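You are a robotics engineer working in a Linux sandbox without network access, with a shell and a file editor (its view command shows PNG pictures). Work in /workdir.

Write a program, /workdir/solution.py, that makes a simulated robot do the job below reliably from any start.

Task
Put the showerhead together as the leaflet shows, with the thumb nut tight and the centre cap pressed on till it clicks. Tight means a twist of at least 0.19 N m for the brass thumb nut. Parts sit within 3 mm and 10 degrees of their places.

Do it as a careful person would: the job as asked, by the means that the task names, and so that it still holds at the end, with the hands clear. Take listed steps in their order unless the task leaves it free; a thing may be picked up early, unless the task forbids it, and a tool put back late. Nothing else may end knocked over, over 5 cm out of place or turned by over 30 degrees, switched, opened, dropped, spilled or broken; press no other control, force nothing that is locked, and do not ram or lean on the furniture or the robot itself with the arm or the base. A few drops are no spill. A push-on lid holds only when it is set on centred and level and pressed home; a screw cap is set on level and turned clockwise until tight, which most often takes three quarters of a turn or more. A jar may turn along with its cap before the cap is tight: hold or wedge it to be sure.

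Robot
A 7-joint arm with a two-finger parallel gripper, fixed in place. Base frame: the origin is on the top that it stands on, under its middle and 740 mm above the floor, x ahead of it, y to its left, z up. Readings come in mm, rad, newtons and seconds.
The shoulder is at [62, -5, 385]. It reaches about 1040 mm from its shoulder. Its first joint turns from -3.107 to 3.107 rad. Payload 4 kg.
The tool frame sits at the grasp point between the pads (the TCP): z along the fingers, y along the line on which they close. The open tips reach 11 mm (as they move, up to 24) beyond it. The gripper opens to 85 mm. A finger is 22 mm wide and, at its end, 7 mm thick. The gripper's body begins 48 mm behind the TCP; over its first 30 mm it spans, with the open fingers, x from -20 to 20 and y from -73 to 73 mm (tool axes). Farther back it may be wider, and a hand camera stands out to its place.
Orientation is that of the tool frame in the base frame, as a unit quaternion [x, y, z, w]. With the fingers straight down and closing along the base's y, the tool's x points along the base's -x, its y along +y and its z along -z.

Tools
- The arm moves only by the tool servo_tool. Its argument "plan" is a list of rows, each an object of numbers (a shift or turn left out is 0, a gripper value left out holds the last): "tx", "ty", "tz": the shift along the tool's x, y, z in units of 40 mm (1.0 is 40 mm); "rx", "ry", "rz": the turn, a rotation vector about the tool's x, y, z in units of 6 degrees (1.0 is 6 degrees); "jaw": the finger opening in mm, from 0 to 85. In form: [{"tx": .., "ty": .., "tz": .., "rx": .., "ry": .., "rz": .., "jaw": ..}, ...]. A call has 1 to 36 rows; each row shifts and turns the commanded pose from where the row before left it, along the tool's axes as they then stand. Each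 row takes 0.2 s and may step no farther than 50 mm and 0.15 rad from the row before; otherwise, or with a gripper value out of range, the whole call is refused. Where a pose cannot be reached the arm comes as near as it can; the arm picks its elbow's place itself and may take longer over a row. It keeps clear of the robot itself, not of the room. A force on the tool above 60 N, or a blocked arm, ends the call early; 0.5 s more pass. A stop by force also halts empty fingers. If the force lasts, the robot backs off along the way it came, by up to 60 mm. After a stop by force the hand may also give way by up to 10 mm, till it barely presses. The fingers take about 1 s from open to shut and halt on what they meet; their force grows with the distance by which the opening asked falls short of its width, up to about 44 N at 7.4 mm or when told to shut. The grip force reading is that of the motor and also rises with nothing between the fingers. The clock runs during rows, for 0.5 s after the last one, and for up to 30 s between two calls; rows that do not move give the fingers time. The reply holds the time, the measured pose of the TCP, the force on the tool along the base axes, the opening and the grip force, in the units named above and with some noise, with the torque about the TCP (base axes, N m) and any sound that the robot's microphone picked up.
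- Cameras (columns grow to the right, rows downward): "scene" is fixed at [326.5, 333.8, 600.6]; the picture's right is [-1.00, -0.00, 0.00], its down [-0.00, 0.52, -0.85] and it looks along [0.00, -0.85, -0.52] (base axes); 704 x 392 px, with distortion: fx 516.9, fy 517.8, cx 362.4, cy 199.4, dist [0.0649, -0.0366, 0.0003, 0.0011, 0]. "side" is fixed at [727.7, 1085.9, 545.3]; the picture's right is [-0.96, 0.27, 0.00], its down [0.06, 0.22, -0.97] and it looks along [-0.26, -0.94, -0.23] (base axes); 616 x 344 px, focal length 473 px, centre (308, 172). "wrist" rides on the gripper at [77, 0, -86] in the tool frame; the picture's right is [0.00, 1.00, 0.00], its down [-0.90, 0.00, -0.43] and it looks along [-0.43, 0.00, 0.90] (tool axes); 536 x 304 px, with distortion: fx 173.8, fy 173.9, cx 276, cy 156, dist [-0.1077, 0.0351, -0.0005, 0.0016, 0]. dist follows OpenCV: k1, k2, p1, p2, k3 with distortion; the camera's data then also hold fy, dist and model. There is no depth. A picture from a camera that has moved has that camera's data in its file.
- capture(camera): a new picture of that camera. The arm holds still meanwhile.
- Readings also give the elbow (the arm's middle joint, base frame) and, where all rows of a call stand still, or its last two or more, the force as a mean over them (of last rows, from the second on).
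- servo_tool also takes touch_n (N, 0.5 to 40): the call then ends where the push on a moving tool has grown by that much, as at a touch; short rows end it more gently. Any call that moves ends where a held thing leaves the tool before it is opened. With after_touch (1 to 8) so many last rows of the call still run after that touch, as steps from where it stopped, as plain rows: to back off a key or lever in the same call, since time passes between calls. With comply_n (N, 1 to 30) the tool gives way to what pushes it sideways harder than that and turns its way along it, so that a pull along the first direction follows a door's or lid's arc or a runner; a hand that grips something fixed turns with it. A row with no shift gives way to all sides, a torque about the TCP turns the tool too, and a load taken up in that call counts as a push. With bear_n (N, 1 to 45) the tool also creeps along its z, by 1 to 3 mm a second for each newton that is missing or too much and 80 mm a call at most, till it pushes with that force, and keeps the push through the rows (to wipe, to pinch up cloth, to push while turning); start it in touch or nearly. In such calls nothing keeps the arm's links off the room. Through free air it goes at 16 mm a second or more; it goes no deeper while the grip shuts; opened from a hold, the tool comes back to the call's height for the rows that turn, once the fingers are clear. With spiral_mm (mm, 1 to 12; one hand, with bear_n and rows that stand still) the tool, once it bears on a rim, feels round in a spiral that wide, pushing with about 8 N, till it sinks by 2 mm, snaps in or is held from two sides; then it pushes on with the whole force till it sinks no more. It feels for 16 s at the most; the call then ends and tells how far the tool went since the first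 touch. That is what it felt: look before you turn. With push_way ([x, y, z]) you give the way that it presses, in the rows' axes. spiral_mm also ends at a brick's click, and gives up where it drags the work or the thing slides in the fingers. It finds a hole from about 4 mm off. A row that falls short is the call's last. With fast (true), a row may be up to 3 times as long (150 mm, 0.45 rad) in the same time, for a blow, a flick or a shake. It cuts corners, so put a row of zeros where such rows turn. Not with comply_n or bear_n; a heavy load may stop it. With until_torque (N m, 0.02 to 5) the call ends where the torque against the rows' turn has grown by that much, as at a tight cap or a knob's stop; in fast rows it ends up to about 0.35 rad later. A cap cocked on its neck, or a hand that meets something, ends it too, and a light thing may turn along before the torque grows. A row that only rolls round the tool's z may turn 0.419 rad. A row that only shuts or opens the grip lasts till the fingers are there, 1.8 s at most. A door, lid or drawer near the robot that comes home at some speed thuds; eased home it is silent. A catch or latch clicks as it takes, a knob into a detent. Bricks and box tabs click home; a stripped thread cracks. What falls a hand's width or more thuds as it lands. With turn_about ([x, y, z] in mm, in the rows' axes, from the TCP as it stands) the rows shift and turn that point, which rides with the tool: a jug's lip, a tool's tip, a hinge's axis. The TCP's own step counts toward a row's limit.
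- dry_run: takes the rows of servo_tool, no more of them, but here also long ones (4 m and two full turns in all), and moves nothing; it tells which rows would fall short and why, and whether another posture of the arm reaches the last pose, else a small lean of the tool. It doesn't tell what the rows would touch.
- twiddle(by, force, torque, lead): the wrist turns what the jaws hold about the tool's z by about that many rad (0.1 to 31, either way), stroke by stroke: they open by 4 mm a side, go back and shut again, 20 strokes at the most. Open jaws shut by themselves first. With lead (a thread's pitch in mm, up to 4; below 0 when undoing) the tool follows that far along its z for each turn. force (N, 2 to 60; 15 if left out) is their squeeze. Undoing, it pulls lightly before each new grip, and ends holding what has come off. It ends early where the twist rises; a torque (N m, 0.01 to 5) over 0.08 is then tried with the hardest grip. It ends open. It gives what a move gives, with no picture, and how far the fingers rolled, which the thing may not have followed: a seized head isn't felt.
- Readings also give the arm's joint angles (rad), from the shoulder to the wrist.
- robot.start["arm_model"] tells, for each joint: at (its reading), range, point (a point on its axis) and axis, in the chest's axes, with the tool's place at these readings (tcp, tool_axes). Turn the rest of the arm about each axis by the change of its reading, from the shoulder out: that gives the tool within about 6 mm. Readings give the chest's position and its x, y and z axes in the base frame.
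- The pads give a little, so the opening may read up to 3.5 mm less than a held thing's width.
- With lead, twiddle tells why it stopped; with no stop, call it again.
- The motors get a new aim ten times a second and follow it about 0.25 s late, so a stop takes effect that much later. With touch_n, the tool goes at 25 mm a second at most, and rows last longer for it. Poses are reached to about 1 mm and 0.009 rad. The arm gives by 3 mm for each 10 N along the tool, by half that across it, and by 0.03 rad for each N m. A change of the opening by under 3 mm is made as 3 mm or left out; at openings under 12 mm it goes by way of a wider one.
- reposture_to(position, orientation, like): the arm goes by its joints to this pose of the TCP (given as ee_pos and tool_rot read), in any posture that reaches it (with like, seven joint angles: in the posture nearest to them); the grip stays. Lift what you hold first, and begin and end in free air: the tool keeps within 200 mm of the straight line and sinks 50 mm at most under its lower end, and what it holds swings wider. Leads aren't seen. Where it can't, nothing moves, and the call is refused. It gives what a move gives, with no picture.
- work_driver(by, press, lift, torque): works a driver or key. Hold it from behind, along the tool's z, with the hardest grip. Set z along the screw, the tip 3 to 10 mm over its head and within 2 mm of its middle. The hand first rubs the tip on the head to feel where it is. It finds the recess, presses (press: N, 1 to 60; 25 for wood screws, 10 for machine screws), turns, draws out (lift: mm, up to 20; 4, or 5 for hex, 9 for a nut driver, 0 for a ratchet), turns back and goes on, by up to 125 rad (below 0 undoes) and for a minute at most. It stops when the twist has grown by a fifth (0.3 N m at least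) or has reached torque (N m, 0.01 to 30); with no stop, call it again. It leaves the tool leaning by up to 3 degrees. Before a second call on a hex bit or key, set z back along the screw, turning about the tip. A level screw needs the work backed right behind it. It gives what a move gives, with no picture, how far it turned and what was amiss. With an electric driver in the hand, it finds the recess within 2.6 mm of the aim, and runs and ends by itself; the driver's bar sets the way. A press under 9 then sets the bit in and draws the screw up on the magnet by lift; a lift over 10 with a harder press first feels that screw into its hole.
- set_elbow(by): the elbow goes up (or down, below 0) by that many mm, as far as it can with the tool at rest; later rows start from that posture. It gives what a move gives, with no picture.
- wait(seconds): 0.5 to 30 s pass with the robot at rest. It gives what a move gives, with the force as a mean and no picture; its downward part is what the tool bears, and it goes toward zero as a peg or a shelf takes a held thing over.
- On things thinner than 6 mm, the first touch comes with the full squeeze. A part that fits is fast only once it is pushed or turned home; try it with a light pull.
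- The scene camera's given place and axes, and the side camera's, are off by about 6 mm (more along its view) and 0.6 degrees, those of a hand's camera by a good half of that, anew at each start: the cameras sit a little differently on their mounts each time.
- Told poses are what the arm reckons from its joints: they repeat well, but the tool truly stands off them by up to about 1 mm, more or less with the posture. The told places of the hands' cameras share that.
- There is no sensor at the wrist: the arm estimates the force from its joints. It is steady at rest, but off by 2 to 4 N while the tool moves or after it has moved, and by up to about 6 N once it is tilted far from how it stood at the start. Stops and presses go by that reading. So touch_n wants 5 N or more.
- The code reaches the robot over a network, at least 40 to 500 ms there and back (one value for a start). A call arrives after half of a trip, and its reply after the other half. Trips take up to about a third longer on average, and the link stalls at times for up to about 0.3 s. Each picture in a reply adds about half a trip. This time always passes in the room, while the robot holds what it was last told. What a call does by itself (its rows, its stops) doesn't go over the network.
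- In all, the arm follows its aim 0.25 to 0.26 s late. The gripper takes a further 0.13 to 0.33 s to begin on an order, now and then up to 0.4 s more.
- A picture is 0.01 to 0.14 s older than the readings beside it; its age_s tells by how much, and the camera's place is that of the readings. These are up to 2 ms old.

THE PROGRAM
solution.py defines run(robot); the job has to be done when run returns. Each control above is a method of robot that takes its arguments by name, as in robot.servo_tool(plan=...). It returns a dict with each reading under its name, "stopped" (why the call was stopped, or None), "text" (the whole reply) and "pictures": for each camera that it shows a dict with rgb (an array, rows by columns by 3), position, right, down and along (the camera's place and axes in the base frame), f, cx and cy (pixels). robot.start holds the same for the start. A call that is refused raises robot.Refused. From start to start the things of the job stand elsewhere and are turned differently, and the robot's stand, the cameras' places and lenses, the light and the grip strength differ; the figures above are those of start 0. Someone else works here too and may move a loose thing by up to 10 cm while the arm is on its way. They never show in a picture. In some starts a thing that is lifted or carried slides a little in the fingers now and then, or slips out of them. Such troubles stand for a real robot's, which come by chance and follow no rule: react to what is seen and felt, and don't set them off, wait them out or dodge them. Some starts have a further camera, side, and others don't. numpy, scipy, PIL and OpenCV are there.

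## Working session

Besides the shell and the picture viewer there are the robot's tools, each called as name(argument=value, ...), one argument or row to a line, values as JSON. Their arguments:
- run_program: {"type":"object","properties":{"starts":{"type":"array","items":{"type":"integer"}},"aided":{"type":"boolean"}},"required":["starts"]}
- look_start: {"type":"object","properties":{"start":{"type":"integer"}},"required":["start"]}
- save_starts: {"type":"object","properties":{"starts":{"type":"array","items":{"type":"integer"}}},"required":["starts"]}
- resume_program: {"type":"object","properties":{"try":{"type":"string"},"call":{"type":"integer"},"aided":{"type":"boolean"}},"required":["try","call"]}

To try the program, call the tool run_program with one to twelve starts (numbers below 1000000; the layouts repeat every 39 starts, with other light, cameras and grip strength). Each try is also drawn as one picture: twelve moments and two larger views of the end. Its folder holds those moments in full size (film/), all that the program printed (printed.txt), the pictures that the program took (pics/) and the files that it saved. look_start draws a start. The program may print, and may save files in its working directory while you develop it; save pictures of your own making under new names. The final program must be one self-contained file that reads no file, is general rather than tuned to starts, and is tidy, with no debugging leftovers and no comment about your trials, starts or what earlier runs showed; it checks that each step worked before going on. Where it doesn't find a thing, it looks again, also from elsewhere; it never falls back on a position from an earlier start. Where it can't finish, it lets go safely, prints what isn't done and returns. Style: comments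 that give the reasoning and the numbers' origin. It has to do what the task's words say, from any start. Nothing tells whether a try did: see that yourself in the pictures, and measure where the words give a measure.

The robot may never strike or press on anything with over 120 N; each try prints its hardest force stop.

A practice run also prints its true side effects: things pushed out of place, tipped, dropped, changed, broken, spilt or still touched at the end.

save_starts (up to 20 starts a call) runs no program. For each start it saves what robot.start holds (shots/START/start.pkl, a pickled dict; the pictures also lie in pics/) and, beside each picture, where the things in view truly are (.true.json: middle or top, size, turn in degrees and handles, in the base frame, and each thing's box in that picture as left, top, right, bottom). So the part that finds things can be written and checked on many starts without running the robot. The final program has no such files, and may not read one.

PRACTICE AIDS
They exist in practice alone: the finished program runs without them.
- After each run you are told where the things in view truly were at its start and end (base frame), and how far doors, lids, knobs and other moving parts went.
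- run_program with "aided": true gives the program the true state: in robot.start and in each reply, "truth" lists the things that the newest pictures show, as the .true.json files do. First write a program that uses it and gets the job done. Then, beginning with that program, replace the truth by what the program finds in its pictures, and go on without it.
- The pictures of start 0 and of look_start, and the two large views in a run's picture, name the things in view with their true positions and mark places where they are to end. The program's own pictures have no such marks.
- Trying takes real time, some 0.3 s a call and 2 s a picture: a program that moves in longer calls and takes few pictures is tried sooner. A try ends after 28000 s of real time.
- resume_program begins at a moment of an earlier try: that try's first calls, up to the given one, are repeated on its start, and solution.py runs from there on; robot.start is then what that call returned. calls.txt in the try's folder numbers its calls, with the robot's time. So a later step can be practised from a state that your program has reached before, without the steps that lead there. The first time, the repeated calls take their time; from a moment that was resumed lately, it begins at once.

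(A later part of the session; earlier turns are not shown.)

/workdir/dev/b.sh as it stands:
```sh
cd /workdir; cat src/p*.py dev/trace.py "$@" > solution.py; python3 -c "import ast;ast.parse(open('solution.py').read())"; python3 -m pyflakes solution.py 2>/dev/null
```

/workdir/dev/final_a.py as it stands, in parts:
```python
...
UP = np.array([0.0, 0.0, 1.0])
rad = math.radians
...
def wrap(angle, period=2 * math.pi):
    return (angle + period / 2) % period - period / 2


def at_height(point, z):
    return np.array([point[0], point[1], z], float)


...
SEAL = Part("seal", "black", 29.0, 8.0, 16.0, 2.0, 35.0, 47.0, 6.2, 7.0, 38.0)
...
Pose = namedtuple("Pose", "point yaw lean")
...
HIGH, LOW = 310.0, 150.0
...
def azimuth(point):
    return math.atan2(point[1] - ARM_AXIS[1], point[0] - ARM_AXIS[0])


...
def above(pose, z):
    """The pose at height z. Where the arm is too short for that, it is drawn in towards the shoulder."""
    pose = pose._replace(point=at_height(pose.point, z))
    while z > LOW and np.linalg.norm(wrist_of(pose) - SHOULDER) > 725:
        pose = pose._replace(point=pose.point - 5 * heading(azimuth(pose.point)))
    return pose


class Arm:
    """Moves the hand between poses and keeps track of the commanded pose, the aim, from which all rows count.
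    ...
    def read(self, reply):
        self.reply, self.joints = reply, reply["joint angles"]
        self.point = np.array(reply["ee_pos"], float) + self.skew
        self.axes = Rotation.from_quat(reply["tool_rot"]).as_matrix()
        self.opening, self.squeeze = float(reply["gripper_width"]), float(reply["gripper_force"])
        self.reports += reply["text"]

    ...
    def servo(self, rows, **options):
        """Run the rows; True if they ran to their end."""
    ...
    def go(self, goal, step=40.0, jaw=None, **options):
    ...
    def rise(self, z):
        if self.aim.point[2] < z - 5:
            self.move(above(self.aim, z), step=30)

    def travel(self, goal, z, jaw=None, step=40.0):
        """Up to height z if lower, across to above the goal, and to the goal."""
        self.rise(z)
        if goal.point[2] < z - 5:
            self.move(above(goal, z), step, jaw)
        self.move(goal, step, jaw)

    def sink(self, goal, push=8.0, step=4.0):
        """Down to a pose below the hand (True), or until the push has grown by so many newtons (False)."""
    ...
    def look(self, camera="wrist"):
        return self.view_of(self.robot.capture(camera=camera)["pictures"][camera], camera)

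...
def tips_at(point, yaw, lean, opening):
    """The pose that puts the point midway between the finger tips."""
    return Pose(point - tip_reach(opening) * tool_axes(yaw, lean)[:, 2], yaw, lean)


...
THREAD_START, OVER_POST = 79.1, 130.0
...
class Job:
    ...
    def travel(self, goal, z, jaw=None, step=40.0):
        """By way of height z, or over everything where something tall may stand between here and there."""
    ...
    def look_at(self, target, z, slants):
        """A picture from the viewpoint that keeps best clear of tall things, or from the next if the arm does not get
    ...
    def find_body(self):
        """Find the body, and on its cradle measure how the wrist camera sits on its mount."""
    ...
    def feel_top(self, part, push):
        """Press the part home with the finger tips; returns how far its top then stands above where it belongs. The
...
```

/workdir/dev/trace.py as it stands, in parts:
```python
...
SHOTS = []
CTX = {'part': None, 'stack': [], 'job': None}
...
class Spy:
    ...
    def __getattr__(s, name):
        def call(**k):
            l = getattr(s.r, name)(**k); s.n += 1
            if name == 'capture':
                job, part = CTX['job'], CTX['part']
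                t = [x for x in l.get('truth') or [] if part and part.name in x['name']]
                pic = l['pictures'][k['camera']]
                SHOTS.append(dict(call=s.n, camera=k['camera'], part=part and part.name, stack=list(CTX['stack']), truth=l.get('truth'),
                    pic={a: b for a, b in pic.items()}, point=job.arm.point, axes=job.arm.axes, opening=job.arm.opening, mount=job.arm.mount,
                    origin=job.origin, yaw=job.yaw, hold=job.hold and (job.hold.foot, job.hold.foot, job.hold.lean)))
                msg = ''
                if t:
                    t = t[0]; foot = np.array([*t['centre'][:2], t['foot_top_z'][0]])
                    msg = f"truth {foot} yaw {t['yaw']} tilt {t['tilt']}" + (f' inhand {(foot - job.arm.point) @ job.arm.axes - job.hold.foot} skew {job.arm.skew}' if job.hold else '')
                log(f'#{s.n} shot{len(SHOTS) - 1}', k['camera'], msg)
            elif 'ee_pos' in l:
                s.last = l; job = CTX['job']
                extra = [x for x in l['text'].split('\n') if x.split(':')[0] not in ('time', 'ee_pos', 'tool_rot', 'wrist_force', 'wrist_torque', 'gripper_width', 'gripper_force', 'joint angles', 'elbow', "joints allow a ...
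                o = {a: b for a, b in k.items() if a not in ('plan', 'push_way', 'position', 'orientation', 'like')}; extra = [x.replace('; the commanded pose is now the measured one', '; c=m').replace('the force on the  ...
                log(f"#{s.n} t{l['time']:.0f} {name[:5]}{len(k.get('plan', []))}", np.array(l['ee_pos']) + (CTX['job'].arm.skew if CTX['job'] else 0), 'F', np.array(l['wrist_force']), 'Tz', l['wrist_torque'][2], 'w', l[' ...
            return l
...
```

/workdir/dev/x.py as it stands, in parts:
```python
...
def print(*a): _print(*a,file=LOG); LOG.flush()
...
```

```bash
cd /workdir; for r in 081_start254 082_start255; do sed -n '/< calibrate/,$p' runs/$r/log.txt | grep -v "^ *File\|^ *\^\|^ *~" | sed -E 's/ J3 [-0-9.]+ J7 [-0-9.]+ e[0-9]+//; s/ Tz [-0-9.]+//; s/servo/s/; s/; the commanded pose is now the measured one//; s/ +/ /g; s/\(the readings are from after the stop\)//' | cut -c1-210 | head -70; echo; done; python3 - <<'E'
import cv2,glob,numpy as np
ims=[]
for r,n in (('081_start254',4),('082_start255',3)):
    fs=sorted(glob.glob(f'/workdir/runs/{r}/pics/*_wrist.png'))[-n:]
    row=[cv2.resize(cv2.imread(f)[10:150,206:346],(400,400),interpolation=cv2.INTER_CUBIC) for f in fs]
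    while len(row)<4: row.append(np.zeros_like(row[0]))
    ims.append(np.hstack(row))
cv2.imwrite('/workdir/dev/a.png',np.vstack(ims))
E
```

```text
 < calibrate True
#15 t165 s13 [ 185.39 -352.2 130.4 ] F [ 0.4 0.1 -1.1] w 84.8 g 0.1 
#16 shot7 wrist truth [ 210. -440. 26.] yaw -121.0 tilt 16
> feel_top seal 10.00 
 > hover [ 211.51 -424.87 43. ] 45 47.00 
 #17 t168 s8 [ 211.54 -425.19 130. ] F [1.7 3. 1. ] w 46.8 g 0.0 
 < hover P([ 211.51 -424.87 64.71],-125,0)
 #18 t172 s20 [ 213.04 -425.29 68.2 ] F [3.1 2. 1.8] w 47.2 g 0.9 {'touch_n': 10.0} ["stopped in row 19: touch; the commanded pose now lies on the row's line, as far along as the tool got"] 
 #19 t173 s3 [ 211.44 -424.59 134.2 ] F [2.9 0.7 0.6] w 46.8 g 0.1 
 > hover [ 211.51 -424.87 43. ] -45 47.00 
 #20 t176 s13 [ 212.24 -424.89 129. ] F [ 0.6 0.9 -0.8] w 46.8 g 0.0 
 < hover P([ 211.51 -424.87 64.71],-35,0)
 #21 t181 s20 [ 211.94 -425.19 60.3 ] F [-0.9 1.3 3.8] w 47.2 g 0.6 {'touch_n': 10.0} ["stopped in row 20: touch; the commanded pose now lies on the row's line, as far along as the tool got"] 
 #22 t182 s3 [ 211.24 -424.69 134.8 ] F [ 0.9 1.4 -0.9] w 46.8 g 0.0 
< feel_top -4.37
#23 t184 s5 [ 186.14 -352.99 130.4 ] F [2.7 2.7 2.3] w 84.8 g 0.0 
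#24 shot8 wrist truth [ 210. -440. 25.] yaw -123.0 tilt 19
> centre_seal 
 > hover [ 211.51 -424.87 40. ] 60 85.00 
 #25 t186 s6 [ 211.61 -424.17 129.9 ] F [1.5 1.4 0.5] w 84.8 g 0.0 
 < hover P([ 211.51 -424.87 50.96],-110,0)
 #26 t190 s20 [ 211.31 -424.47 51.4 ] F [0.4 0.6 2.8] w 84.8 g 0.1 {'touch_n': 8.0} 
 #27 t191 s1 [ 211.31 -424.57 54.4 ] F [0.5 0.2 1.8] w 84.8 g 0.0 
 #28 t192 s3 [ 211.31 -424.77 54.5 ] F [0.5 0.3 1.8] w 76.0 g 0.1 
 #29 t193 s1 [ 211.11 -424.47 57.3 ] F [1.4 1. 1.6] w 76.0 g 0.1 
 #30 t195 s3 [ 211.11 -424.47 57.3 ] F [1.4 1. 1.5] w 66.8 g 0.1 
 #31 t196 s1 [ 210.81 -424.47 59.1 ] F [1.2 1.7 0.3] w 66.8 g 0.1 
 #32 t197 s3 [ 213.21 -425.47 60.5 ] F [2.5 1.3 1.6] w 58.8 g 1.5 
 #33 t199 s3 [ 211.31 -424.57 59.6 ] F [ 0.9 1. -0.5] w 70.8 g 0.0 
 #34 t200 s3 [ 211.61 -424.47 135.5 ] F [0.6 3.1 0.8] w 70.8 g 0.2 
 > hover [ 211.51 -424.87 40. ] 0 85.00 
 #35 t202 s9 [ 211.11 -424.67 129.8 ] F [ 0.7 1. -0.3] w 85.2 g 0.1 
 < hover P([ 211.51 -424.87 50.96],-170,0)
 #36 t207 s20 [ 211.21 -424.77 51.3 ] F [1.7 1.4 1.2] w 85.2 g 0.0 {'touch_n': 8.0} 
 #37 t208 s1 [ 211.31 -424.47 53.9 ] F [ 0.3 0.9 -0.1] w 85.2 g 0.1 
 #38 t209 s3 [ 211.31 -424.57 54. ] F [0.4 0.1 0.3] w 76.3 g 0.4 
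 #39 t210 s1 [ 211.41 -424.67 57.4 ] F [0.8 1.7 0.3] w 76.3 g 0.0 
 #40 t212 s3 [ 211.61 -425.17 57.9 ] F [2. 0.7 2. ] w 68.0 g 0.9 
 #41 t212 s1 [ 211.31 -424.27 58.9 ] F [1.8 2.2 0.5] w 67.2 g 0.1 
 #42 t214 s3 [ 211.31 -425.27 60.1 ] F [1.8 0. 3.4] w 59.2 g 1.4 
 #43 t216 s3 [ 211.71 -424.27 59.2 ] F [1.7 3.2 0.3] w 70.0 g 0.0 
 #44 t217 s3 [ 211.31 -424.87 135.6 ] F [1.4 1.8 0. ] w 70.0 g 0.1 
 > hover [ 211.51 -424.87 40. ] -60 85.00 
 #45 t221 s17 [ 211.61 -425.07 129.3 ] F [2. 1.1 1.5] w 85.2 g 0.1 
 < hover P([ 211.51 -424.87 50.96],-50,0)
 #46 t225 s20 [ 211.61 -424.47 51.8 ] F [1.3 2.3 1.7] w 85.2 g 0.1 {'touch_n': 8.0} 
 #47 t226 s1 [ 211.61 -424.57 54.2 ] F [2.2 3.3 0.1] w 85.2 g 0.1 
 #48 t228 s3 [ 211.21 -424.97 54.3 ] F [1.8 2.8 0.1] w 76.3 g 0.6 
 #49 t228 s1 [ 211.11 -424.47 56.6 ] F [ 1.5 3.5 -1.7] w 76.0 g 0.1 
 #50 t230 s3 [ 210.41 -425.67 58.2 ] F [-0.3 3.7 0.1] w 68.0 g 1.5 
 #51 t231 s1 [ 211.11 -424.67 59.4 ] F [ 0.8 3.5 -0.5] w 67.6 g 0.4 
 #52 t232 s3 [ 209.01 -426.77 61.4 ] F [-0.8 1.7 3.4] w 59.5 g 2.5 
 #53 t234 s3 [ 208.81 -426.97 61.8 ] F [2.7 3.5 0.5] w 70.8 g 0.1 
 #54 t236 s3 [ 211.61 -424.57 134.9 ] F [0.4 2.4 0.3] w 70.8 g 0.0 
#55 t237 s3 [ 185.71 -352.57 130.8 ] F [0.4 1.4 0.1] w 85.2 g 0.0 
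#56 shot9 wrist truth [ 211. -438. 28.] yaw -122.0 tilt 15
> feel_top seal 18.00 
 > hover [ 211.51 -424.87 43. ] 45 47.00 
 #57 t239 s8 [ 211.12 -425.08 128.8 ] F [-0.5 2.7 0.5] w 47.2 g 0.0 
 < hover P([ 211.51 -424.87 64.71],-125,0)
 #58 t244 s20 [ 218.52 -427.38 64.2 ] F [-0.3 2.8 3.1] w 48.8 g 0.7 {'touch_n': 18.0} ["stopped in row 20: touch; the commanded pose now lies on the row's line, as far along as the tool got"] 
 #59 t245 s3 [ 217.02 -426.68 134.4 ] F [ 1.2 2.1 -1.3] w 47.5 g 0.0 
 #60 t246 s2 [ 216.72 -426.58 133.8 ] F [ 1.1 2.4 -0.6] w 47.5 g 0.0 
 #61 t247 s1 [ 211.12 -425.58 134.9 ] F [1.1 1.4 1.8] w 47.5 g 0.1 
 > hover [ 211.51 -424.87 43. ] -45 47.00 
 #62 t250 s13 [ 211.72 -425.08 129.7 ] F [0.5 1.7 0.6] w 47.5 g 0.0 
 < hover P([ 211.51 -424.87 64.71],-35,0)
 #63 t255 s20 [ 207.92 -430.28 66.1 ] F [0.4 1.7 1.9] w 45.6 g 0.1 {'touch_n': 18.0} ["stopped in row 20: touch; the commanded pose now lies on the row's line, as far along as the tool got"] 
 #64 t256 s3 [ 208.62 -429.38 136.1 ] F [ 1.5 1.4 -0.6] w 46.0 g 0.1 
 #65 t257 s2 [ 208.52 -429.48 135.3 ] F [ 1.3 1.8 -0.4] w 46.0 g 0.1 

 < calibrate True
#15 t293 s13 [375.46 -81.4 130. ] F [0.2 0.2 0. ] w 84.9 g 0.0 ['stops so far: 4, the hardest at 60 N'] 
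#16 shot7 wrist truth [436. -99. 28.] yaw -160.0 tilt 15
> feel_top seal 10.00 
 > hover [ 449.89 -100.46 43. ] 45 47.00 
 #17 t296 s9 [ 450.57 -100.3 130.1 ] F [-1.5 0.3 1.2] w 46.8 g 0.1 ['stops so far: 4, the hardest at 60 N'] 
 < hover P([ 449.89 -100.46 64.71],-80,0)
 #18 t301 s20 [ 450.27 -100.1 60.9 ] F [1.2 0.8 2. ] w 46.8 g 0.4 {'touch_n': 10.0} ['stops so far: 4, the hardest at 60 N', "stopped in row 20: touch; the commanded pose now lies on the row's line, as far alon
 #19 t302 s3 [450.07 -99.8 134.8 ] F [ 1. -0.3 -0.9] w 46.8 g 0.0 ['stops so far: 4, the hardest at 60 N'] 
 > hover [ 449.89 -100.46 43. ] -45 47.00 
 #20 t306 s13 [ 450.77 -100.2 129.9 ] F [ 0. -0.5 0.5] w 46.8 g 0.1 ['stops so far: 4, the hardest at 60 N'] 
 < hover P([ 449.89 -100.46 64.71],10,0)
 #21 t310 s20 [451.37 -98.5 68.1 ] F [1.5 2.1 2.6] w 47.1 g 0.7 {'touch_n': 10.0} ['stops so far: 4, the hardest at 60 N', "stopped in row 19: touch; the commanded pose now lies on the row's line, as far along 
 #22 t312 s3 [ 450.47 -100.6 134.9 ] F [0.9 0.5 0.2] w 46.8 g 0.1 ['stops so far: 4, the hardest at 60 N'] 
< feel_top -3.84
#23 t313 s4 [375.47 -81.1 129.2 ] F [2.7 1.2 0.1] w 84.9 g 0.0 ['stops so far: 4, the hardest at 60 N'] 
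#24 shot8 wrist truth [434. -99. 26.] yaw -162.0 tilt 17
> centre_seal 
 > hover [ 449.89 -100.46 40. ] 60 85.00 
 #25 t316 s7 [ 449.58 -100.51 129.4 ] F [ 0.1 0.9 -1.4] w 84.9 g 0.1 ['stops so far: 4, the hardest at 60 N'] 
 < hover P([ 449.89 -100.46 50.96],-65,0)
 #26 t321 s20 [ 449.48 -100.41 51.9 ] F [ 0.7 -1.1 0.9] w 84.9 g 0.1 {'touch_n': 8.0} ['stops so far: 4, the hardest at 60 N'] 
 #27 t322 s1 [ 449.38 -100.31 53.7 ] F [ 0.5 -1.2 0.1] w 84.9 g 0.1 ['stops so far: 4, the hardest at 60 N'] 
 #28 t324 s3 [ 449.48 -100.51 53.8 ] F [ 0.3 -1.5 0.2] w 76.0 g 0.0 ['stops so far: 4, the hardest at 60 N'] 
 #29 t324 s1 [ 449.58 -100.41 57.9 ] F [ 1.6 -0.7 0.2] w 76.0 g 0.1 ['stops so far: 4, the hardest at 60 N'] 
 #30 t326 s3 [ 448.58 -101.01 58. ] F [ 0.8 -1.4 2.2] w 67.6 g 2.0 ['stops so far: 4, the hardest at 60 N'] 
 #31 t327 s1 [ 449.98 -100.21 59.1 ] F [2. 0.6 0.3] w 66.7 g 0.5 ['stops so far: 4, the hardest at 60 N'] 
 #32 t329 s3 [ 447.08 -101.81 60.3 ] F [-1.6 -1.4 4.5] w 59.2 g 3.1 ['stops so far: 4, the hardest at 60 N'] 
 #33 t332 s3 [ 446.88 -101.61 61. ] F [ 2.2 1.6 -0.3] w 70.1 g 0.0 ['stops so far: 4, the hardest at 60 N'] 
 #34 t333 s3 [ 449.68 -100.51 135.8 ] F [1.8 1. 0.1] w 70.1 g 0.0 ['stops so far: 4, the hardest at 60 N'] 
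 > hover [ 449.89 -100.46 40. ] 0 85.00 
 #35 t336 s9 [ 449.78 -100.41 129.9 ] F [1.6 1. 0.6] w 85.2 g 0.1 ['stops so far: 4, the hardest at 60 N'] 
 < hover P([ 449.89 -100.46 50.96],-125,0)
 #36 t341 s20 [ 449.28 -100.51 51.1 ] F [1.1 1.2 1.3] w 85.2 g 0.1 {'touch_n': 8.0} ['stops so far: 4, the hardest at 60 N'] 
 #37 t342 s1 [ 449.28 -100.31 54. ] F [0.9 1.5 0.3] w 85.2 g 0.1 ['stops so far: 4, the hardest at 60 N'] 
 #38 t344 s3 [ 449.28 -100.21 54. ] F [0.7 1.7 0.6] w 76.3 g 0.5 ['stops so far: 4, the hardest at 60 N'] 
 #39 t344 s1 [ 449.48 -100.21 57.1 ] F [-0.3 1. 0.2] w 76.0 g 0.1 ['stops so far: 4, the hardest at 60 N'] 
 #40 t346 s3 [448.38 -99.51 57.6 ] F [-1.9 2.1 2.5] w 67.9 g 1.6 ['stops so far: 4, the hardest at 60 N'] 
 #41 t347 s1 [ 449.48 -100.31 59.2 ] F [-0.1 1.3 0.7] w 67.3 g 0.7 ['stops so far: 4, the hardest at 60 N'] 
 #42 t349 s3 [446.98 -98.11 60.5 ] F [-2.9 4.2 4.9] w 60.1 g 3.0 ['stops so far: 4, the hardest at 60 N'] 
 #43 t352 s3 [446.68 -97.81 61.2 ] F [1.4 0.6 1.1] w 70.4 g 0.1 ['stops so far: 4, the hardest at 60 N'] 
 #44 t353 s3 [ 449.78 -100.21 135.1 ] F [ 0.2 -0.2 -0.1] w 70.4 g 0.1 ['stops so far: 4, the hardest at 60 N'] 
 > hover [ 449.89 -100.46 40. ] -60 85.00 
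 #45 t358 s17 [ 449.68 -100.21 130. ] F [0.9 0. 2.3] w 85.2 g 0.1 ['stops so far: 4, the hardest at 60 N'] 
 < hover P([ 449.89 -100.46 50.96],-5,0)
 #46 t362 s20 [ 449.48 -100.11 51.4 ] F [0.4 0.7 0. ] w 85.2 g 0.0 {'touch_n': 8.0} ['stops so far: 4, the hardest at 60 N'] 
 #47 t363 s1 [ 449.38 -100.11 54.2 ] F [-0.5 0.3 -0.7] w 85.2 g 0.0 ['stops so far: 4, the hardest at 60 N'] 
 #48 t365 s3 [ 449.38 -100.11 54. ] F [-0.6 0.3 -0.6] w 76.3 g 0.1 ['stops so far: 4, the hardest at 60 N'] 
 #49 t366 s1 [ 449.08 -100.01 57.4 ] F [-0.3 0.2 -0.3] w 76.3 g 0.0 ['stops so far: 4, the hardest at 60 N'] 
 #50 t368 s3 [ 449.28 -100.11 57.3 ] F [-0.4 0.1 -0.3] w 67.3 g 0.0 ['stops so far: 4, the hardest at 60 N'] 
 #51 t369 s1 [ 449.48 -100.01 59.6 ] F [-0.7 0. 0. ] w 67.3 g 0.0 ['stops so far: 4, the hardest at 60 N'] 
 #52 t370 s3 [ 449.38 -100.01 59.4 ] F [-0.7 0. -0.2] w 58.3 g 0.0 ['stops so far: 4, the hardest at 60 N'] 
 #53 t372 s3 [ 449.38 -100.01 59.4 ] F [-0.8 0.1 -0.1] w 70.4 g 0.0 ['stops so far: 4, the hardest at 60 N'] 
 #54 t374 s3 [ 449.88 -100.51 135.7 ] F [1.3 1. 0.1] w 70.4 g 0.1 ['stops so far: 4, the hardest at 60 N'] 
#55 t376 s2 [374.88 -80.61 130. ] F [ 1.2 -0.7 -0.1] w 85.2 g 0.1 ['stops so far: 4, the hardest at 60 N'] 
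#56 shot9 wrist truth [436. -99. 28.] yaw -163.0 tilt 15
> feel_top seal 18.00 
 > hover [ 449.89 -100.46 43. ] 45 47.00 
 #57 t379 s9 [ 450.18 -100.52 130. ] F [ 0.4 -0.5 2.1] w 47.1 g 0.0 ['stops so far: 4, the hardest at 60 N'] 
 < hover P([ 449.89 -100.46 64.71],-80,0)
 #58 t384 s20 [ 450.08 -101.02 55.9 ] F [ 2. -2.2 10.8] w 48.7 g 18.4 {'touch_n': 18.0} ['stops so far: 4, the hardest at 60 N'] 
 #59 t385 s3 [ 450.08 -100.92 56.3 ] F [ 3. -0.7 2.3] w 48.7 g 18.0 ['stops so far: 5, the hardest at 60 N', 'stopped in row 3: the force on the tool passed its limit at 60 N ; c=m'] 
! feel_top Miss('the arm was stopped (stopped in row 3: the force on the tool passed its limit at 60 N )')
#60 t386 s4 [ 449.78 -100.72 116.2 ] F [ 0.7 -0.1 1. ] w 41.9 g 0.0 ['stops so far: 5, the hardest at 60 N', 'stopped in row 3: the held thing left the tool; c=m'] 
Traceback (most recent call last):
```

View /workdir/dev/a.png

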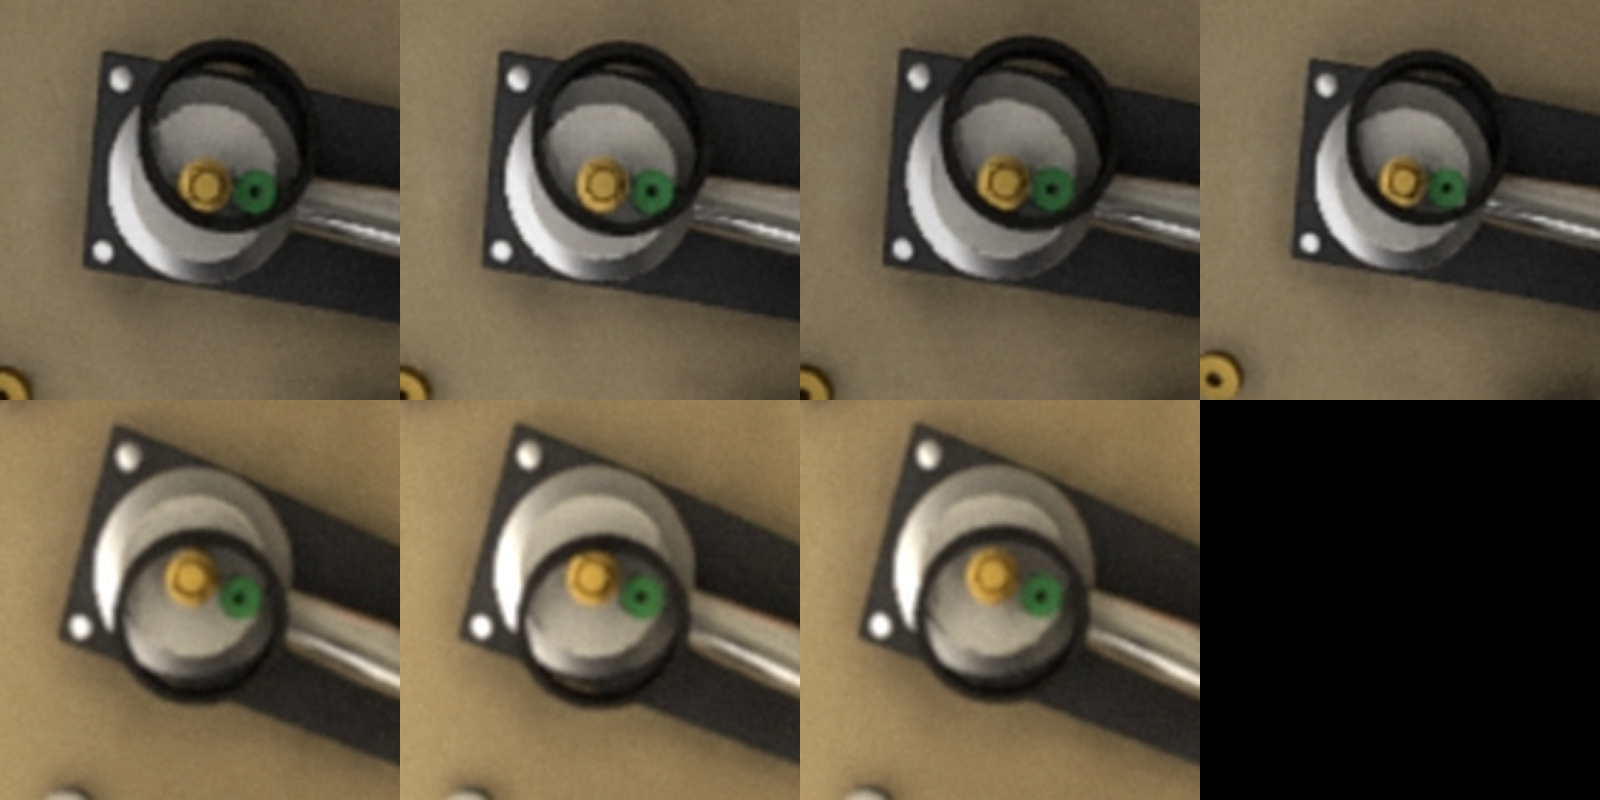

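```bash
cd /workdir; cat dev/x_seal.py; cat > dev/x_peek.py <<'E'

# ---------------- practice: what is where at this moment
def run(robot):
    print(' | '.join(l for l in robot.start['text'].split('\n') if not l.startswith(('joint', 'chest', 'elbow'))))
    for c in ('wrist', 'scene'):
        t = robot.capture(camera=c).get('truth') or []
        print(c, [(x['centre'], x['foot_top_z'], x['tilt']) for x in t if 'seal' in x['name']])
E
sh dev/b.sh dev/x_peek.py; sed -n 47,58p runs/080_start254/calls.txt
```

```text
# ---------------- practice: seal lies off centre
def _run(robot):
    robot.start['pictures'] = {c: robot.r.capture(camera=c)['pictures'][c] for c in ('scene', 'wrist')}
    job = Job(robot); CTX['job'] = job; job.arm.rise(LOW); job.find_body()
    CTX['part'] = SEAL
    def tr():
        job.survey(job.origin, (-20, 3))
    tr()
    job.centre_seal(); tr()
    print(job.feel_top(SEAL, 18))
    print(job.feel_top(SEAL, 10))
    job.put_down()
47 79.5 s servo_tool
48 79.5 s capture
49 80.6 s servo_tool
50 82.3 s servo_tool
51 88.3 s servo_tool
52 89.5 s servo_tool
53 90.7 s servo_tool
54 94.7 s servo_tool
55 95.4 s servo_tool
56 99.6 s servo_tool
57 100.4 s servo_tool
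58 102.0 s servo_tool
```

resume_program(
  try="runs/080_start254",
  call=55,
  aided=true,
)

```text
start 254: the program ran to its end; ended at 96 s after 2 calls; force stops 0; side effects: none; picture: runs/083_start254/film.png
truly, at the start (base frame, mm): green flow limiter middle [345.0, -421.0, 10.0], turned 96.0 degrees; black seal middle [214.0, -580.0, 20.0], turned 120.0 degrees; orange rotor middle [107.0, -539.0, 5.0], turned -95.0 degrees; white spray chamber middle [88.0, -333.0, 11.0], turned -102.0 degrees; blue nozzle mat middle [253.0, -647.0, 25.0], turned 140.0 degrees; chrome face plate middle [293.0, -715.0, 22.0], turned 105.0 degrees; brass thumb nut middle [271.0, -309.0, 5.0], turned 37.0 degrees; white centre cap middle [-4.0, -247.0, 7.0], turned 69.0 degrees
truly, at the end (base frame, mm): green flow limiter middle [196.0, -427.0, 41.0], turned -19.0 degrees; black seal middle [207.0, -439.0, 41.0], turned -130.0 degrees; orange rotor middle [107.0, -539.0, 5.0], turned -95.0 degrees; white spray chamber middle [88.0, -333.0, 11.0], turned -102.0 degrees; blue nozzle mat middle [253.0, -648.0, 25.0], turned 140.0 degrees; chrome face plate middle [293.0, -715.0, 22.0], turned 105.0 degrees; brass thumb nut middle [271.0, -309.0, 5.0], turned 37.0 degrees; white centre cap middle [-4.0, -247.0, 7.0], turned 69.0 degrees; oak peg board middle [253.0, -648.0, 13.0], turned 120.0 degrees; leaflet middle [-15.0, -718.0, 133.0], turned 142.0 degrees
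time: 95.4 | ee_pos: [212.4, -424.9, 123.7] | tool_rot: [0.996, 0.087, 0.0, 0.0] | wrist_force: [0.3, 1.3, -0.3] | wrist_torque: [-0.25, -0.12, 0.0] | gripper_width: 36.8 | gripper_force: 0.1
wrist [([207.0, -439.0, 41.0], [27.0, 55.0], 17)]
scene [([207.0, -439.0, 41.0], [27.0, 55.0], 17)]
```

resume_program(
  try="runs/080_start254",
  call=56,
  aided=true,
)

```text
start 254: the program ran to its end; ended at 100 s after 2 calls; force stops 0; side effects: none; picture: runs/084_start254/film.png
truly, at the start (base frame, mm): green flow limiter middle [345.0, -421.0, 10.0], turned 96.0 degrees; black seal middle [214.0, -580.0, 20.0], turned 120.0 degrees; orange rotor middle [107.0, -539.0, 5.0], turned -95.0 degrees; white spray chamber middle [88.0, -333.0, 11.0], turned -102.0 degrees; blue nozzle mat middle [253.0, -647.0, 25.0], turned 140.0 degrees; chrome face plate middle [293.0, -715.0, 22.0], turned 105.0 degrees; brass thumb nut middle [271.0, -309.0, 5.0], turned 37.0 degrees; white centre cap middle [-4.0, -247.0, 7.0], turned 69.0 degrees
truly, at the end (base frame, mm): black seal middle [207.0, -439.0, 41.0], turned -130.0 degrees; orange rotor middle [107.0, -539.0, 5.0], turned -95.0 degrees; white spray chamber middle [88.0, -333.0, 11.0], turned -102.0 degrees; blue nozzle mat middle [253.0, -648.0, 25.0], turned 140.0 degrees; chrome face plate middle [293.0, -715.0, 22.0], turned 105.0 degrees; brass thumb nut middle [271.0, -309.0, 5.0], turned 37.0 degrees; white centre cap middle [-4.0, -247.0, 7.0], turned 69.0 degrees; oak peg board middle [253.0, -648.0, 13.0], turned 120.0 degrees; leaflet middle [-15.0, -718.0, 133.0], turned 142.0 degrees
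time: 99.6 | ee_pos: [212.4, -424.2, 62.9] | tool_rot: [0.996, 0.087, 0.0, 0.0] | wrist_force: [-0.3, 1.9, 1.6] | wrist_torque: [-0.16, -0.2, 0.11] | gripper_width: 36.8 | gripper_force: 0.1 | stopped in row 18: the force on the tool changed by as much as was asked; the commanded pose now lies on the row's line, as far along as the tool got
wrist [([207.0, -439.0, 41.0], [27.0, 55.0], 17)]
scene [([207.0, -439.0, 41.0], [27.0, 55.0], 17)]
```

```bash
cd /workdir; for d in runs/0{69,70,71,74}_start*; do f=$d/log.txt; [ -f $f ] || continue; python3 - $f <<'E'
import sys,re
t=open(sys.argv[1]).read()
m=re.search(r'> fit seal.*?(?=\n> fit rotor|\Z)',t,re.S)
if not m: sys.exit()
s=m.group(0)
ft=re.findall(r'< feel_top (\S+)',s)
g=re.search(r'> grip seal.*?\n(.*?)> lower',s,re.S)
w=re.findall(r' w (\S+) g (\S+)',g.group(1))[2:] if g else []
if len(ft)>1 or 'left the tool' in s: print(sys.argv[1][5:17],ft,'left' if 'left the tool' in s else '',w[:5])
E
done; ls -d runs/0{69,70,71,74}_start* | wc -l; echo; sed -n '/> grip seal/,/> release/p' runs/074_start224/log.txt | cut -c1-150 | head -22
```

```text
069_start175 ['-4.27', '-4.50', '-4.30', '0.13'] left [('24.1', '0.0'), ('39.2', '0.1'), ('39.2', '0.1'), ('38.5', '0.0'), ('38.1', '0.0')]
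070_start183 ['4.63', '-0.40', '-0.17']  [('38.8', '0.2'), ('38.8', '0.1'), ('38.8', '0.0'), ('38.8', '0.1')]
070_start190 ['-0.19'] left [('37.2', '0.0'), ('37.2', '0.0'), ('37.2', '0.3'), ('39.3', '0.0')]
48

  > grip seal [ 288.66 -531.     15.99] P([ 288.66 -531.     41.  ],-80,0) 
   #49 t87 servo1 [ 288.36 -531.74   71.8 ] F [ 0.6 -0.3  0. ] Tz 0.08 w 24.4 g 0.0 J3 -0.03 J7 -0.26 e606   
   #50 t90 servo7 [ 288.56 -531.34   41.2 ] F [0.6 0.9 1.8] Tz 0.14 w 24.0 g 0.1 J3 -0.05 J7 -0.29 e586 {'touch_n': 8.0}  
   #51 t91 servo3 [ 288.56 -531.24   41.1 ] F [0.9 0.8 1. ] Tz 0.16 w 39.1 g 0.0 J3 -0.05 J7 -0.29 e586   
   #52 t93 servo3 [ 288.36 -531.54   56.6 ] F [ 0.9  1.2 -1.1] Tz 0.14 w 39.1 g 0.0 J3 -0.05 J7 -0.28 e596 {'touch_n': 25.0}  foot 31.5
 > bring 
  < placing_yaw 6.46
  #53 t94 servo3 [ 288.66 -531.14  124.1 ] F [ 0.7  1.4 -1.4] Tz 0.19 w 39.1 g 0.1 J3 -0.05 J7 -0.28 e637   
  #54 t97 servo13 [ 212.86 -355.04  123.4 ] F [ 1.   0.6 -0.6] Tz 0.08 w 39.1 g 0.0 J3 -0.41 J7 0.79 e707   
 > lower 
  < placing_yaw 6.46
  > feel_down [ 212.55 -354.72   35.  ] 6.46 
   #55 t98 servo1 [ 213.16 -355.04  123.1 ] F [ 1.1  0.3 -0.5] Tz 0.09 w 39.1 g 0.0 J3 -0.42 J7 0.79 e707   
   #56 t103 servo18 [ 213.26 -354.84   62.3 ] F [0.  1.  3.7] Tz 0.14 w 38.9 g 0.1 J3 -0.27 J7 0.71 e669 {'touch_n': 8.0} ["stopped in row 18: touch; 
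  < feel_down 2.19
  > release 
```

resume_program(
  try="runs/080_start254",
  call=51,
  aided=true,
)

```text
start 254: the program ran to its end; ended at 89 s after 2 calls; force stops 0; side effects: hs seal is still touched; picture: runs/085_start254/film.png
truly, at the start (base frame, mm): green flow limiter middle [345.0, -421.0, 10.0], turned 96.0 degrees; black seal middle [214.0, -580.0, 20.0], turned 120.0 degrees; orange rotor middle [107.0, -539.0, 5.0], turned -95.0 degrees; white spray chamber middle [88.0, -333.0, 11.0], turned -102.0 degrees; blue nozzle mat middle [253.0, -647.0, 25.0], turned 140.0 degrees; chrome face plate middle [293.0, -715.0, 22.0], turned 105.0 degrees; brass thumb nut middle [271.0, -309.0, 5.0], turned 37.0 degrees; white centre cap middle [-4.0, -247.0, 7.0], turned 69.0 degrees
truly, at the end (base frame, mm): green flow limiter middle [197.0, -427.0, 41.0], turned -19.0 degrees; black seal middle [214.0, -580.0, 21.0], turned 121.0 degrees; orange rotor middle [107.0, -539.0, 5.0], turned -95.0 degrees; white spray chamber middle [88.0, -333.0, 11.0], turned -102.0 degrees; blue nozzle mat middle [253.0, -648.0, 25.0], turned 140.0 degrees; chrome face plate middle [293.0, -715.0, 22.0], turned 105.0 degrees; brass thumb nut middle [271.0, -309.0, 5.0], turned 37.0 degrees; white centre cap middle [-4.0, -247.0, 7.0], turned 69.0 degrees; oak peg board middle [253.0, -648.0, 13.0], turned 120.0 degrees; leaflet middle [-15.0, -718.0, 133.0], turned 142.0 degrees
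time: 88.3 | ee_pos: [213.9, -580.2, 41.3] | tool_rot: [-0.537, 0.844, 0.001, -0.001] | wrist_force: [-0.5, 1.1, 2.6] | mean force: [-0.62, 1.0, 2.74] | wrist_torque: [-0.18, -0.17, 0.03] | gripper_width: 37.9 | gripper_force: 0.1
wrist [([214.0, -580.0, 21.0], [16.0, 26.0], 1)]
scene [([214.0, -580.0, 21.0], [16.0, 26.0], 1)]
```

resume_program(
  try="runs/080_start254",
  call=53,
  aided=true,
)

```text
start 254: the program ran to its end; ended at 91 s after 2 calls; force stops 0; side effects: hs seal is still touched; picture: runs/086_start254/film.png
truly, at the start (base frame, mm): green flow limiter middle [345.0, -421.0, 10.0], turned 96.0 degrees; black seal middle [214.0, -580.0, 20.0], turned 120.0 degrees; orange rotor middle [107.0, -539.0, 5.0], turned -95.0 degrees; white spray chamber middle [88.0, -333.0, 11.0], turned -102.0 degrees; blue nozzle mat middle [253.0, -647.0, 25.0], turned 140.0 degrees; chrome face plate middle [293.0, -715.0, 22.0], turned 105.0 degrees; brass thumb nut middle [271.0, -309.0, 5.0], turned 37.0 degrees; white centre cap middle [-4.0, -247.0, 7.0], turned 69.0 degrees
truly, at the end (base frame, mm): green flow limiter middle [197.0, -427.0, 41.0], turned -19.0 degrees; black seal middle [214.0, -580.0, 103.0], turned 121.0 degrees; orange rotor middle [107.0, -539.0, 5.0], turned -95.0 degrees; white spray chamber middle [88.0, -333.0, 11.0], turned -102.0 degrees; blue nozzle mat middle [253.0, -648.0, 25.0], turned 140.0 degrees; chrome face plate middle [293.0, -715.0, 22.0], turned 105.0 degrees; brass thumb nut middle [271.0, -309.0, 5.0], turned 37.0 degrees; white centre cap middle [-4.0, -247.0, 7.0], turned 69.0 degrees; oak peg board middle [253.0, -648.0, 13.0], turned 120.0 degrees; leaflet middle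 [-15.0, -718.0, 133.0], turned 142.0 degrees
time: 90.7 | ee_pos: [214.1, -580.0, 123.9] | tool_rot: [-0.537, 0.844, 0.0, -0.001] | wrist_force: [2.8, -0.9, 0.2] | wrist_torque: [0.22, 0.08, -0.04] | gripper_width: 37.9 | gripper_force: 0.1
wrist [([214.0, -580.0, 103.0], [98.0, 108.0], 1)]
scene [([214.0, -580.0, 103.0], [98.0, 108.0], 1)]
```

```bash
cd /workdir; cat > dev/x_peek2.py <<'E'

# ---------------- practice: the carry in pieces
def run(robot):
    robot.start['pictures'] = {}
    arm = Arm(robot)
    goal = Pose(np.array([212.4, -424.9, 123.7]), rad(10), 0.0)
    rows = arm.rows(goal, 30)
    print(len(rows), math.degrees(arm.aim.yaw), arm.joints)
    n = PIECE or len(rows)
    for k in range(0, len(rows), n):
        arm.servo(rows[k:k + n])
        t = robot.capture(camera='wrist').get('truth') or []
        print(arm.point, arm.opening, arm.reply['stopped'], np.array(arm.joints), [(x['centre'], x['foot_top_z'], x['tilt']) for x in t if 'seal' in x['name']])
PIECE = 3
E
sh dev/b.sh dev/x_peek2.py
```

```text
(no output)
```

resume_program(
  try="runs/080_start254",
  call=53,
  aided=true,
)

```text
start 254: the program ran to its end; ended at 98 s after 12 calls; force stops 0; side effects: none; picture: runs/087_start254/film.png
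truly, at the start (base frame, mm): green flow limiter middle [345.0, -421.0, 10.0], turned 96.0 degrees; black seal middle [214.0, -580.0, 20.0], turned 120.0 degrees; orange rotor middle [107.0, -539.0, 5.0], turned -95.0 degrees; white spray chamber middle [88.0, -333.0, 11.0], turned -102.0 degrees; blue nozzle mat middle [253.0, -647.0, 25.0], turned 140.0 degrees; chrome face plate middle [293.0, -715.0, 22.0], turned 105.0 degrees; brass thumb nut middle [271.0, -309.0, 5.0], turned 37.0 degrees; white centre cap middle [-4.0, -247.0, 7.0], turned 69.0 degrees
truly, at the end (base frame, mm): green flow limiter middle [197.0, -427.0, 41.0], turned -19.0 degrees; black seal middle [219.0, -496.0, 4.0], turned 179.0 degrees; orange rotor middle [107.0, -539.0, 5.0], turned -95.0 degrees; white spray chamber middle [88.0, -333.0, 11.0], turned -102.0 degrees; blue nozzle mat middle [253.0, -648.0, 25.0], turned 140.0 degrees; chrome face plate middle [293.0, -715.0, 22.0], turned 105.0 degrees; brass thumb nut middle [271.0, -309.0, 5.0], turned 37.0 degrees; white centre cap middle [-4.0, -247.0, 7.0], turned 69.0 degrees; oak peg board middle [253.0, -648.0, 13.0], turned 120.0 degrees; leaflet middle [-15.0, -718.0, 133.0], turned 142.0 degrees
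17 -115.06645295621452 [-1.124, 0.993, 0.382, 1.25, -0.387, 0.97, -0.442]
[ 213.4 -553.1  123.3] 37.9 None [-1.15  0.93  0.28  1.37 -0.3   0.88 -0.11] [([213.0, -553.0, 103.0], [98.0, 108.0], 1)]
[ 213.3 -525.1  123.3] 37.9 None [-1.19  0.88  0.18  1.48 -0.2   0.8   0.21] [([213.0, -525.0, 103.0], [98.0, 108.0], 1)]
[ 212.5 -497.9  123.4] 36.8 None [-1.23  0.83  0.08  1.58 -0.09  0.73  0.5 ] [([219.0, -496.0, 4.0], [0.0, 8.0], 0)]
[ 212.9 -470.3  123.5] 36.8 None [-1.27  0.79 -0.02  1.68  0.02  0.66  0.78] [([219.0, -496.0, 4.0], [0.0, 8.0], 0)]
[ 212.4 -442.6  123.2] 36.8 None [-1.32  0.76 -0.12  1.78  0.14  0.61  1.04] [([219.0, -496.0, 4.0], [0.0, 8.0], 0)]
[ 212.4 -424.7  124.2] 36.8 None [-1.35  0.74 -0.18  1.84  0.22  0.58  1.2 ] [([219.0, -496.0, 4.0], [0.0, 8.0], 0)]
```

```bash
cd /workdir; cp -r src src_c12; cat > dev/x_s3.py <<'E'

# ---------------- practice: seal hangs over the edge
def shove(job, foot):
    arm = job.arm
    offset = at_height(foot - job.origin, 0.0); d = np.linalg.norm(offset); way = offset / d
    angle = math.atan2(way[1], way[0])
    yaw = min((angle, angle + math.pi), key=lambda y: abs(wrap(y - azimuth(job.origin))))
    poses = [tips_at(job.origin + r * way + z * UP, yaw, 0.0, 14.0) for r, z in ((d + 45, 24), (52, 30), (48, 37), (44, 39), (39.5, 40))]
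    job.travel(above(poses[0], OVER_POST), OVER_POST, jaw=14)
    arm.sink(poses[0])
    for pose in poses[1:]:
        arm.go(pose, step=2.0, touch_n=15.0); arm.look()
    arm.rise(OVER_POST)
def _run(robot):
    robot.start['pictures'] = {c: robot.r.capture(camera=c)['pictures'][c] for c in ('scene', 'wrist')}
    job = Job(robot); CTX['job'] = job; CTX['part'] = SEAL; arm = job.arm; job.arm.rise(LOW); job.find_body()
    def see():
        job.look_at(job.origin + 40 * UP, OVER_POST, (-20, 3))
        return np.array([x['centre'] for x in SHOTS[-1]['truth'] if 'seal' in x['name']][0])
    c = see()
    print(job.feel_top(SEAL._replace(feel=44.0), 18.0))
    c = see()
    shove(job, c); print(see() - job.origin)
    print(job.feel_top(SEAL._replace(feel=44.0), 10.0))
E
sh dev/b.sh dev/x_s3.py; cat > dev/short.sh <<'E'
grep -v "^ *File\|^ *\^\|^ *~" | sed -E "s/ J3 [-0-9.]+ J7 [-0-9.]+ e[0-9]+//; s/ Tz [-0-9.]+//; s/servo/s/; s/; the commanded pose[^\"']*//; s/'stops so far[^']*',?//; s/\(the readings are from after the stop\)//; s/\{'touch_n': ([0-9]+).0\}/T\1/; s/ +/ /g; s/\[ ?\]//" | cut -c1-${1:-150}
E
```

```text
(no output)
```

resume_program(
  try="runs/080_start254",
  call=76,
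  aided=true,
)

```text
start 254: the program ran to its end; ended at 204 s after 42 calls; force stops 0; side effects: none; picture: runs/088_start254/film.png
truly, at the start (base frame, mm): green flow limiter middle [345.0, -421.0, 10.0], turned 96.0 degrees; black seal middle [214.0, -580.0, 20.0], turned 120.0 degrees; orange rotor middle [107.0, -539.0, 5.0], turned -95.0 degrees; white spray chamber middle [88.0, -333.0, 11.0], turned -102.0 degrees; blue nozzle mat middle [253.0, -647.0, 25.0], turned 140.0 degrees; chrome face plate middle [293.0, -715.0, 22.0], turned 105.0 degrees; brass thumb nut middle [271.0, -309.0, 5.0], turned 37.0 degrees; white centre cap middle [-4.0, -247.0, 7.0], turned 69.0 degrees
truly, at the end (base frame, mm): green flow limiter middle [197.0, -427.0, 41.0], turned -28.0 degrees; black seal middle [212.0, -424.0, 39.0], turned -121.0 degrees; orange rotor middle [107.0, -539.0, 5.0], turned -95.0 degrees; white spray chamber middle [88.0, -333.0, 11.0], turned -102.0 degrees; blue nozzle mat middle [253.0, -648.0, 25.0], turned 140.0 degrees; chrome face plate middle [293.0, -715.0, 22.0], turned 105.0 degrees; brass thumb nut middle [271.0, -309.0, 5.0], turned 37.0 degrees; white centre cap middle [-4.0, -247.0, 7.0], turned 69.0 degrees; oak peg board middle [253.0, -648.0, 13.0], turned 120.0 degrees; leaflet middle [-15.0, -718.0, 133.0], turned 142.0 degrees
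-3.5135867535061536
[ 0.01  1.31 39.  ]
-0.5032661581024769
```

```bash
cd /workdir; d=$(ls -d runs/* | tail -1); sed -n '/< calibrate/,$p' $d/log.txt | grep -v hover | sh dev/short.sh
```

```text
 < calibrate True
#15 t165 s13 [ 186.4 -353.19 130.9 ] F [ 0.8 1.9 -0.8] w 84.8 g 0.0 
#16 shot7 wrist truth [ 210. -440. 26.] yaw -121.0 tilt 16
> feel_top seal 18.00 
 #17 t168 s11 [ 211.98 -426.08 130.4 ] F [2.3 2.7 1. ] w 44.9 g 0.1 
 #18 t172 s20 [ 212.38 -426.38 61.5 ] F [1.6 1.4 3.4] w 45.1 g 0.5 T18 ["stopped in row 20: touch's line, as far along as the tool got"] 
 #19 t174 s3 [ 212.18 -425.68 134.5 ] F [1.1 2. 0. ] w 44.9 g 0.0 
< feel_top -3.51
#20 t176 s11 [ 186.48 -352.18 130.5 ] F [ 0.4 0.4 -0.5] w 84.8 g 0.0 
#21 shot8 wrist truth [ 210. -440. 26.] yaw -121.0 tilt 16
#22 t178 s4 [ 204.31 -484.6 129.5 ] F [ 2.1 3.7 -0.2] w 14.4 g 0.0 
#23 t183 s21 [ 203.31 -484.8 47.6 ] F [ 1.1 -0.1 1.2] w 14.4 g 0.1 T8 
#24 t184 s5 [ 204.31 -476.7 53.9 ] F [1.3 1.7 0.3] w 14.4 g 0.0 T15 
#25 shot9 wrist truth [ 210. -438. 28.] yaw -121.0 tilt 14
#26 t186 s5 [ 205.53 -473.21 60.8 ] F [ 1.9 -0.2 -1.5] w 14.4 g 0.0 T15 
#27 shot10 wrist truth [ 214. -434. 32.] yaw -127.0 tilt 9
#28 t187 s3 [ 206.16 -468.68 63. ] F [2.2 0.5 0.4] w 14.4 g 0.0 T15 
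#29 shot11 wrist truth [ 215. -429. 34.] yaw -127.0 tilt 7
#30 t189 s3 [ 206.56 -464.76 64.4 ] F [ 1. -1.2 -0.1] w 14.4 g 0.0 T15 
#31 shot12 wrist truth [ 213. -425. 35.] yaw -122.0 tilt 5
#32 t190 s3 [ 206.34 -464.37 128.8 ] F [0.4 0.8 0.7] w 14.4 g 0.1 
#33 t191 s4 [ 186.34 -353.27 130.3 ] F [-0.2 1.8 0.6] w 85.2 g 0.1 
#34 shot13 wrist truth [ 212. -424. 35.] yaw -122.0 tilt 0
> feel_top seal 10.00 
 #35 t194 s11 [ 211.85 -425.54 129.8 ] F [-0.1 3. 1.7] w 44.4 g 0.0 
 #36 t199 s20 [ 212.25 -426.84 65.6 ] F [0.1 0. 1.8] w 37.2 g 2.4 T10 ["stopped in row 20: touch's line, as far along as the tool got"] 
 #37 t200 s3 [ 211.75 -425.04 133.9 ] F [0.8 3.6 0.9] w 43.9 g 0.1 
< feel_top -0.50
#38 t201 s1 [ 211.75 -424.84 149.6 ] F [ 1.8 2.9 -2.8] w 43.9 g 0.0 
#39 t204 s11 [ 186.05 -353.34 149.6 ] F [ 1.4 1.3 -0.4] w 85.2 g 0.0 
#40 shot14 wrist truth [ 212. -424. 35.] yaw -121.0 tilt 0
END [ 211.99 -425.31 0. ] 3.3116507177606693 [-0.38 -2.18 -0.36 -0.01 -0. -0. ] [ 76.9 0. -85.78] [-0.44 -0.61 0. ]
```

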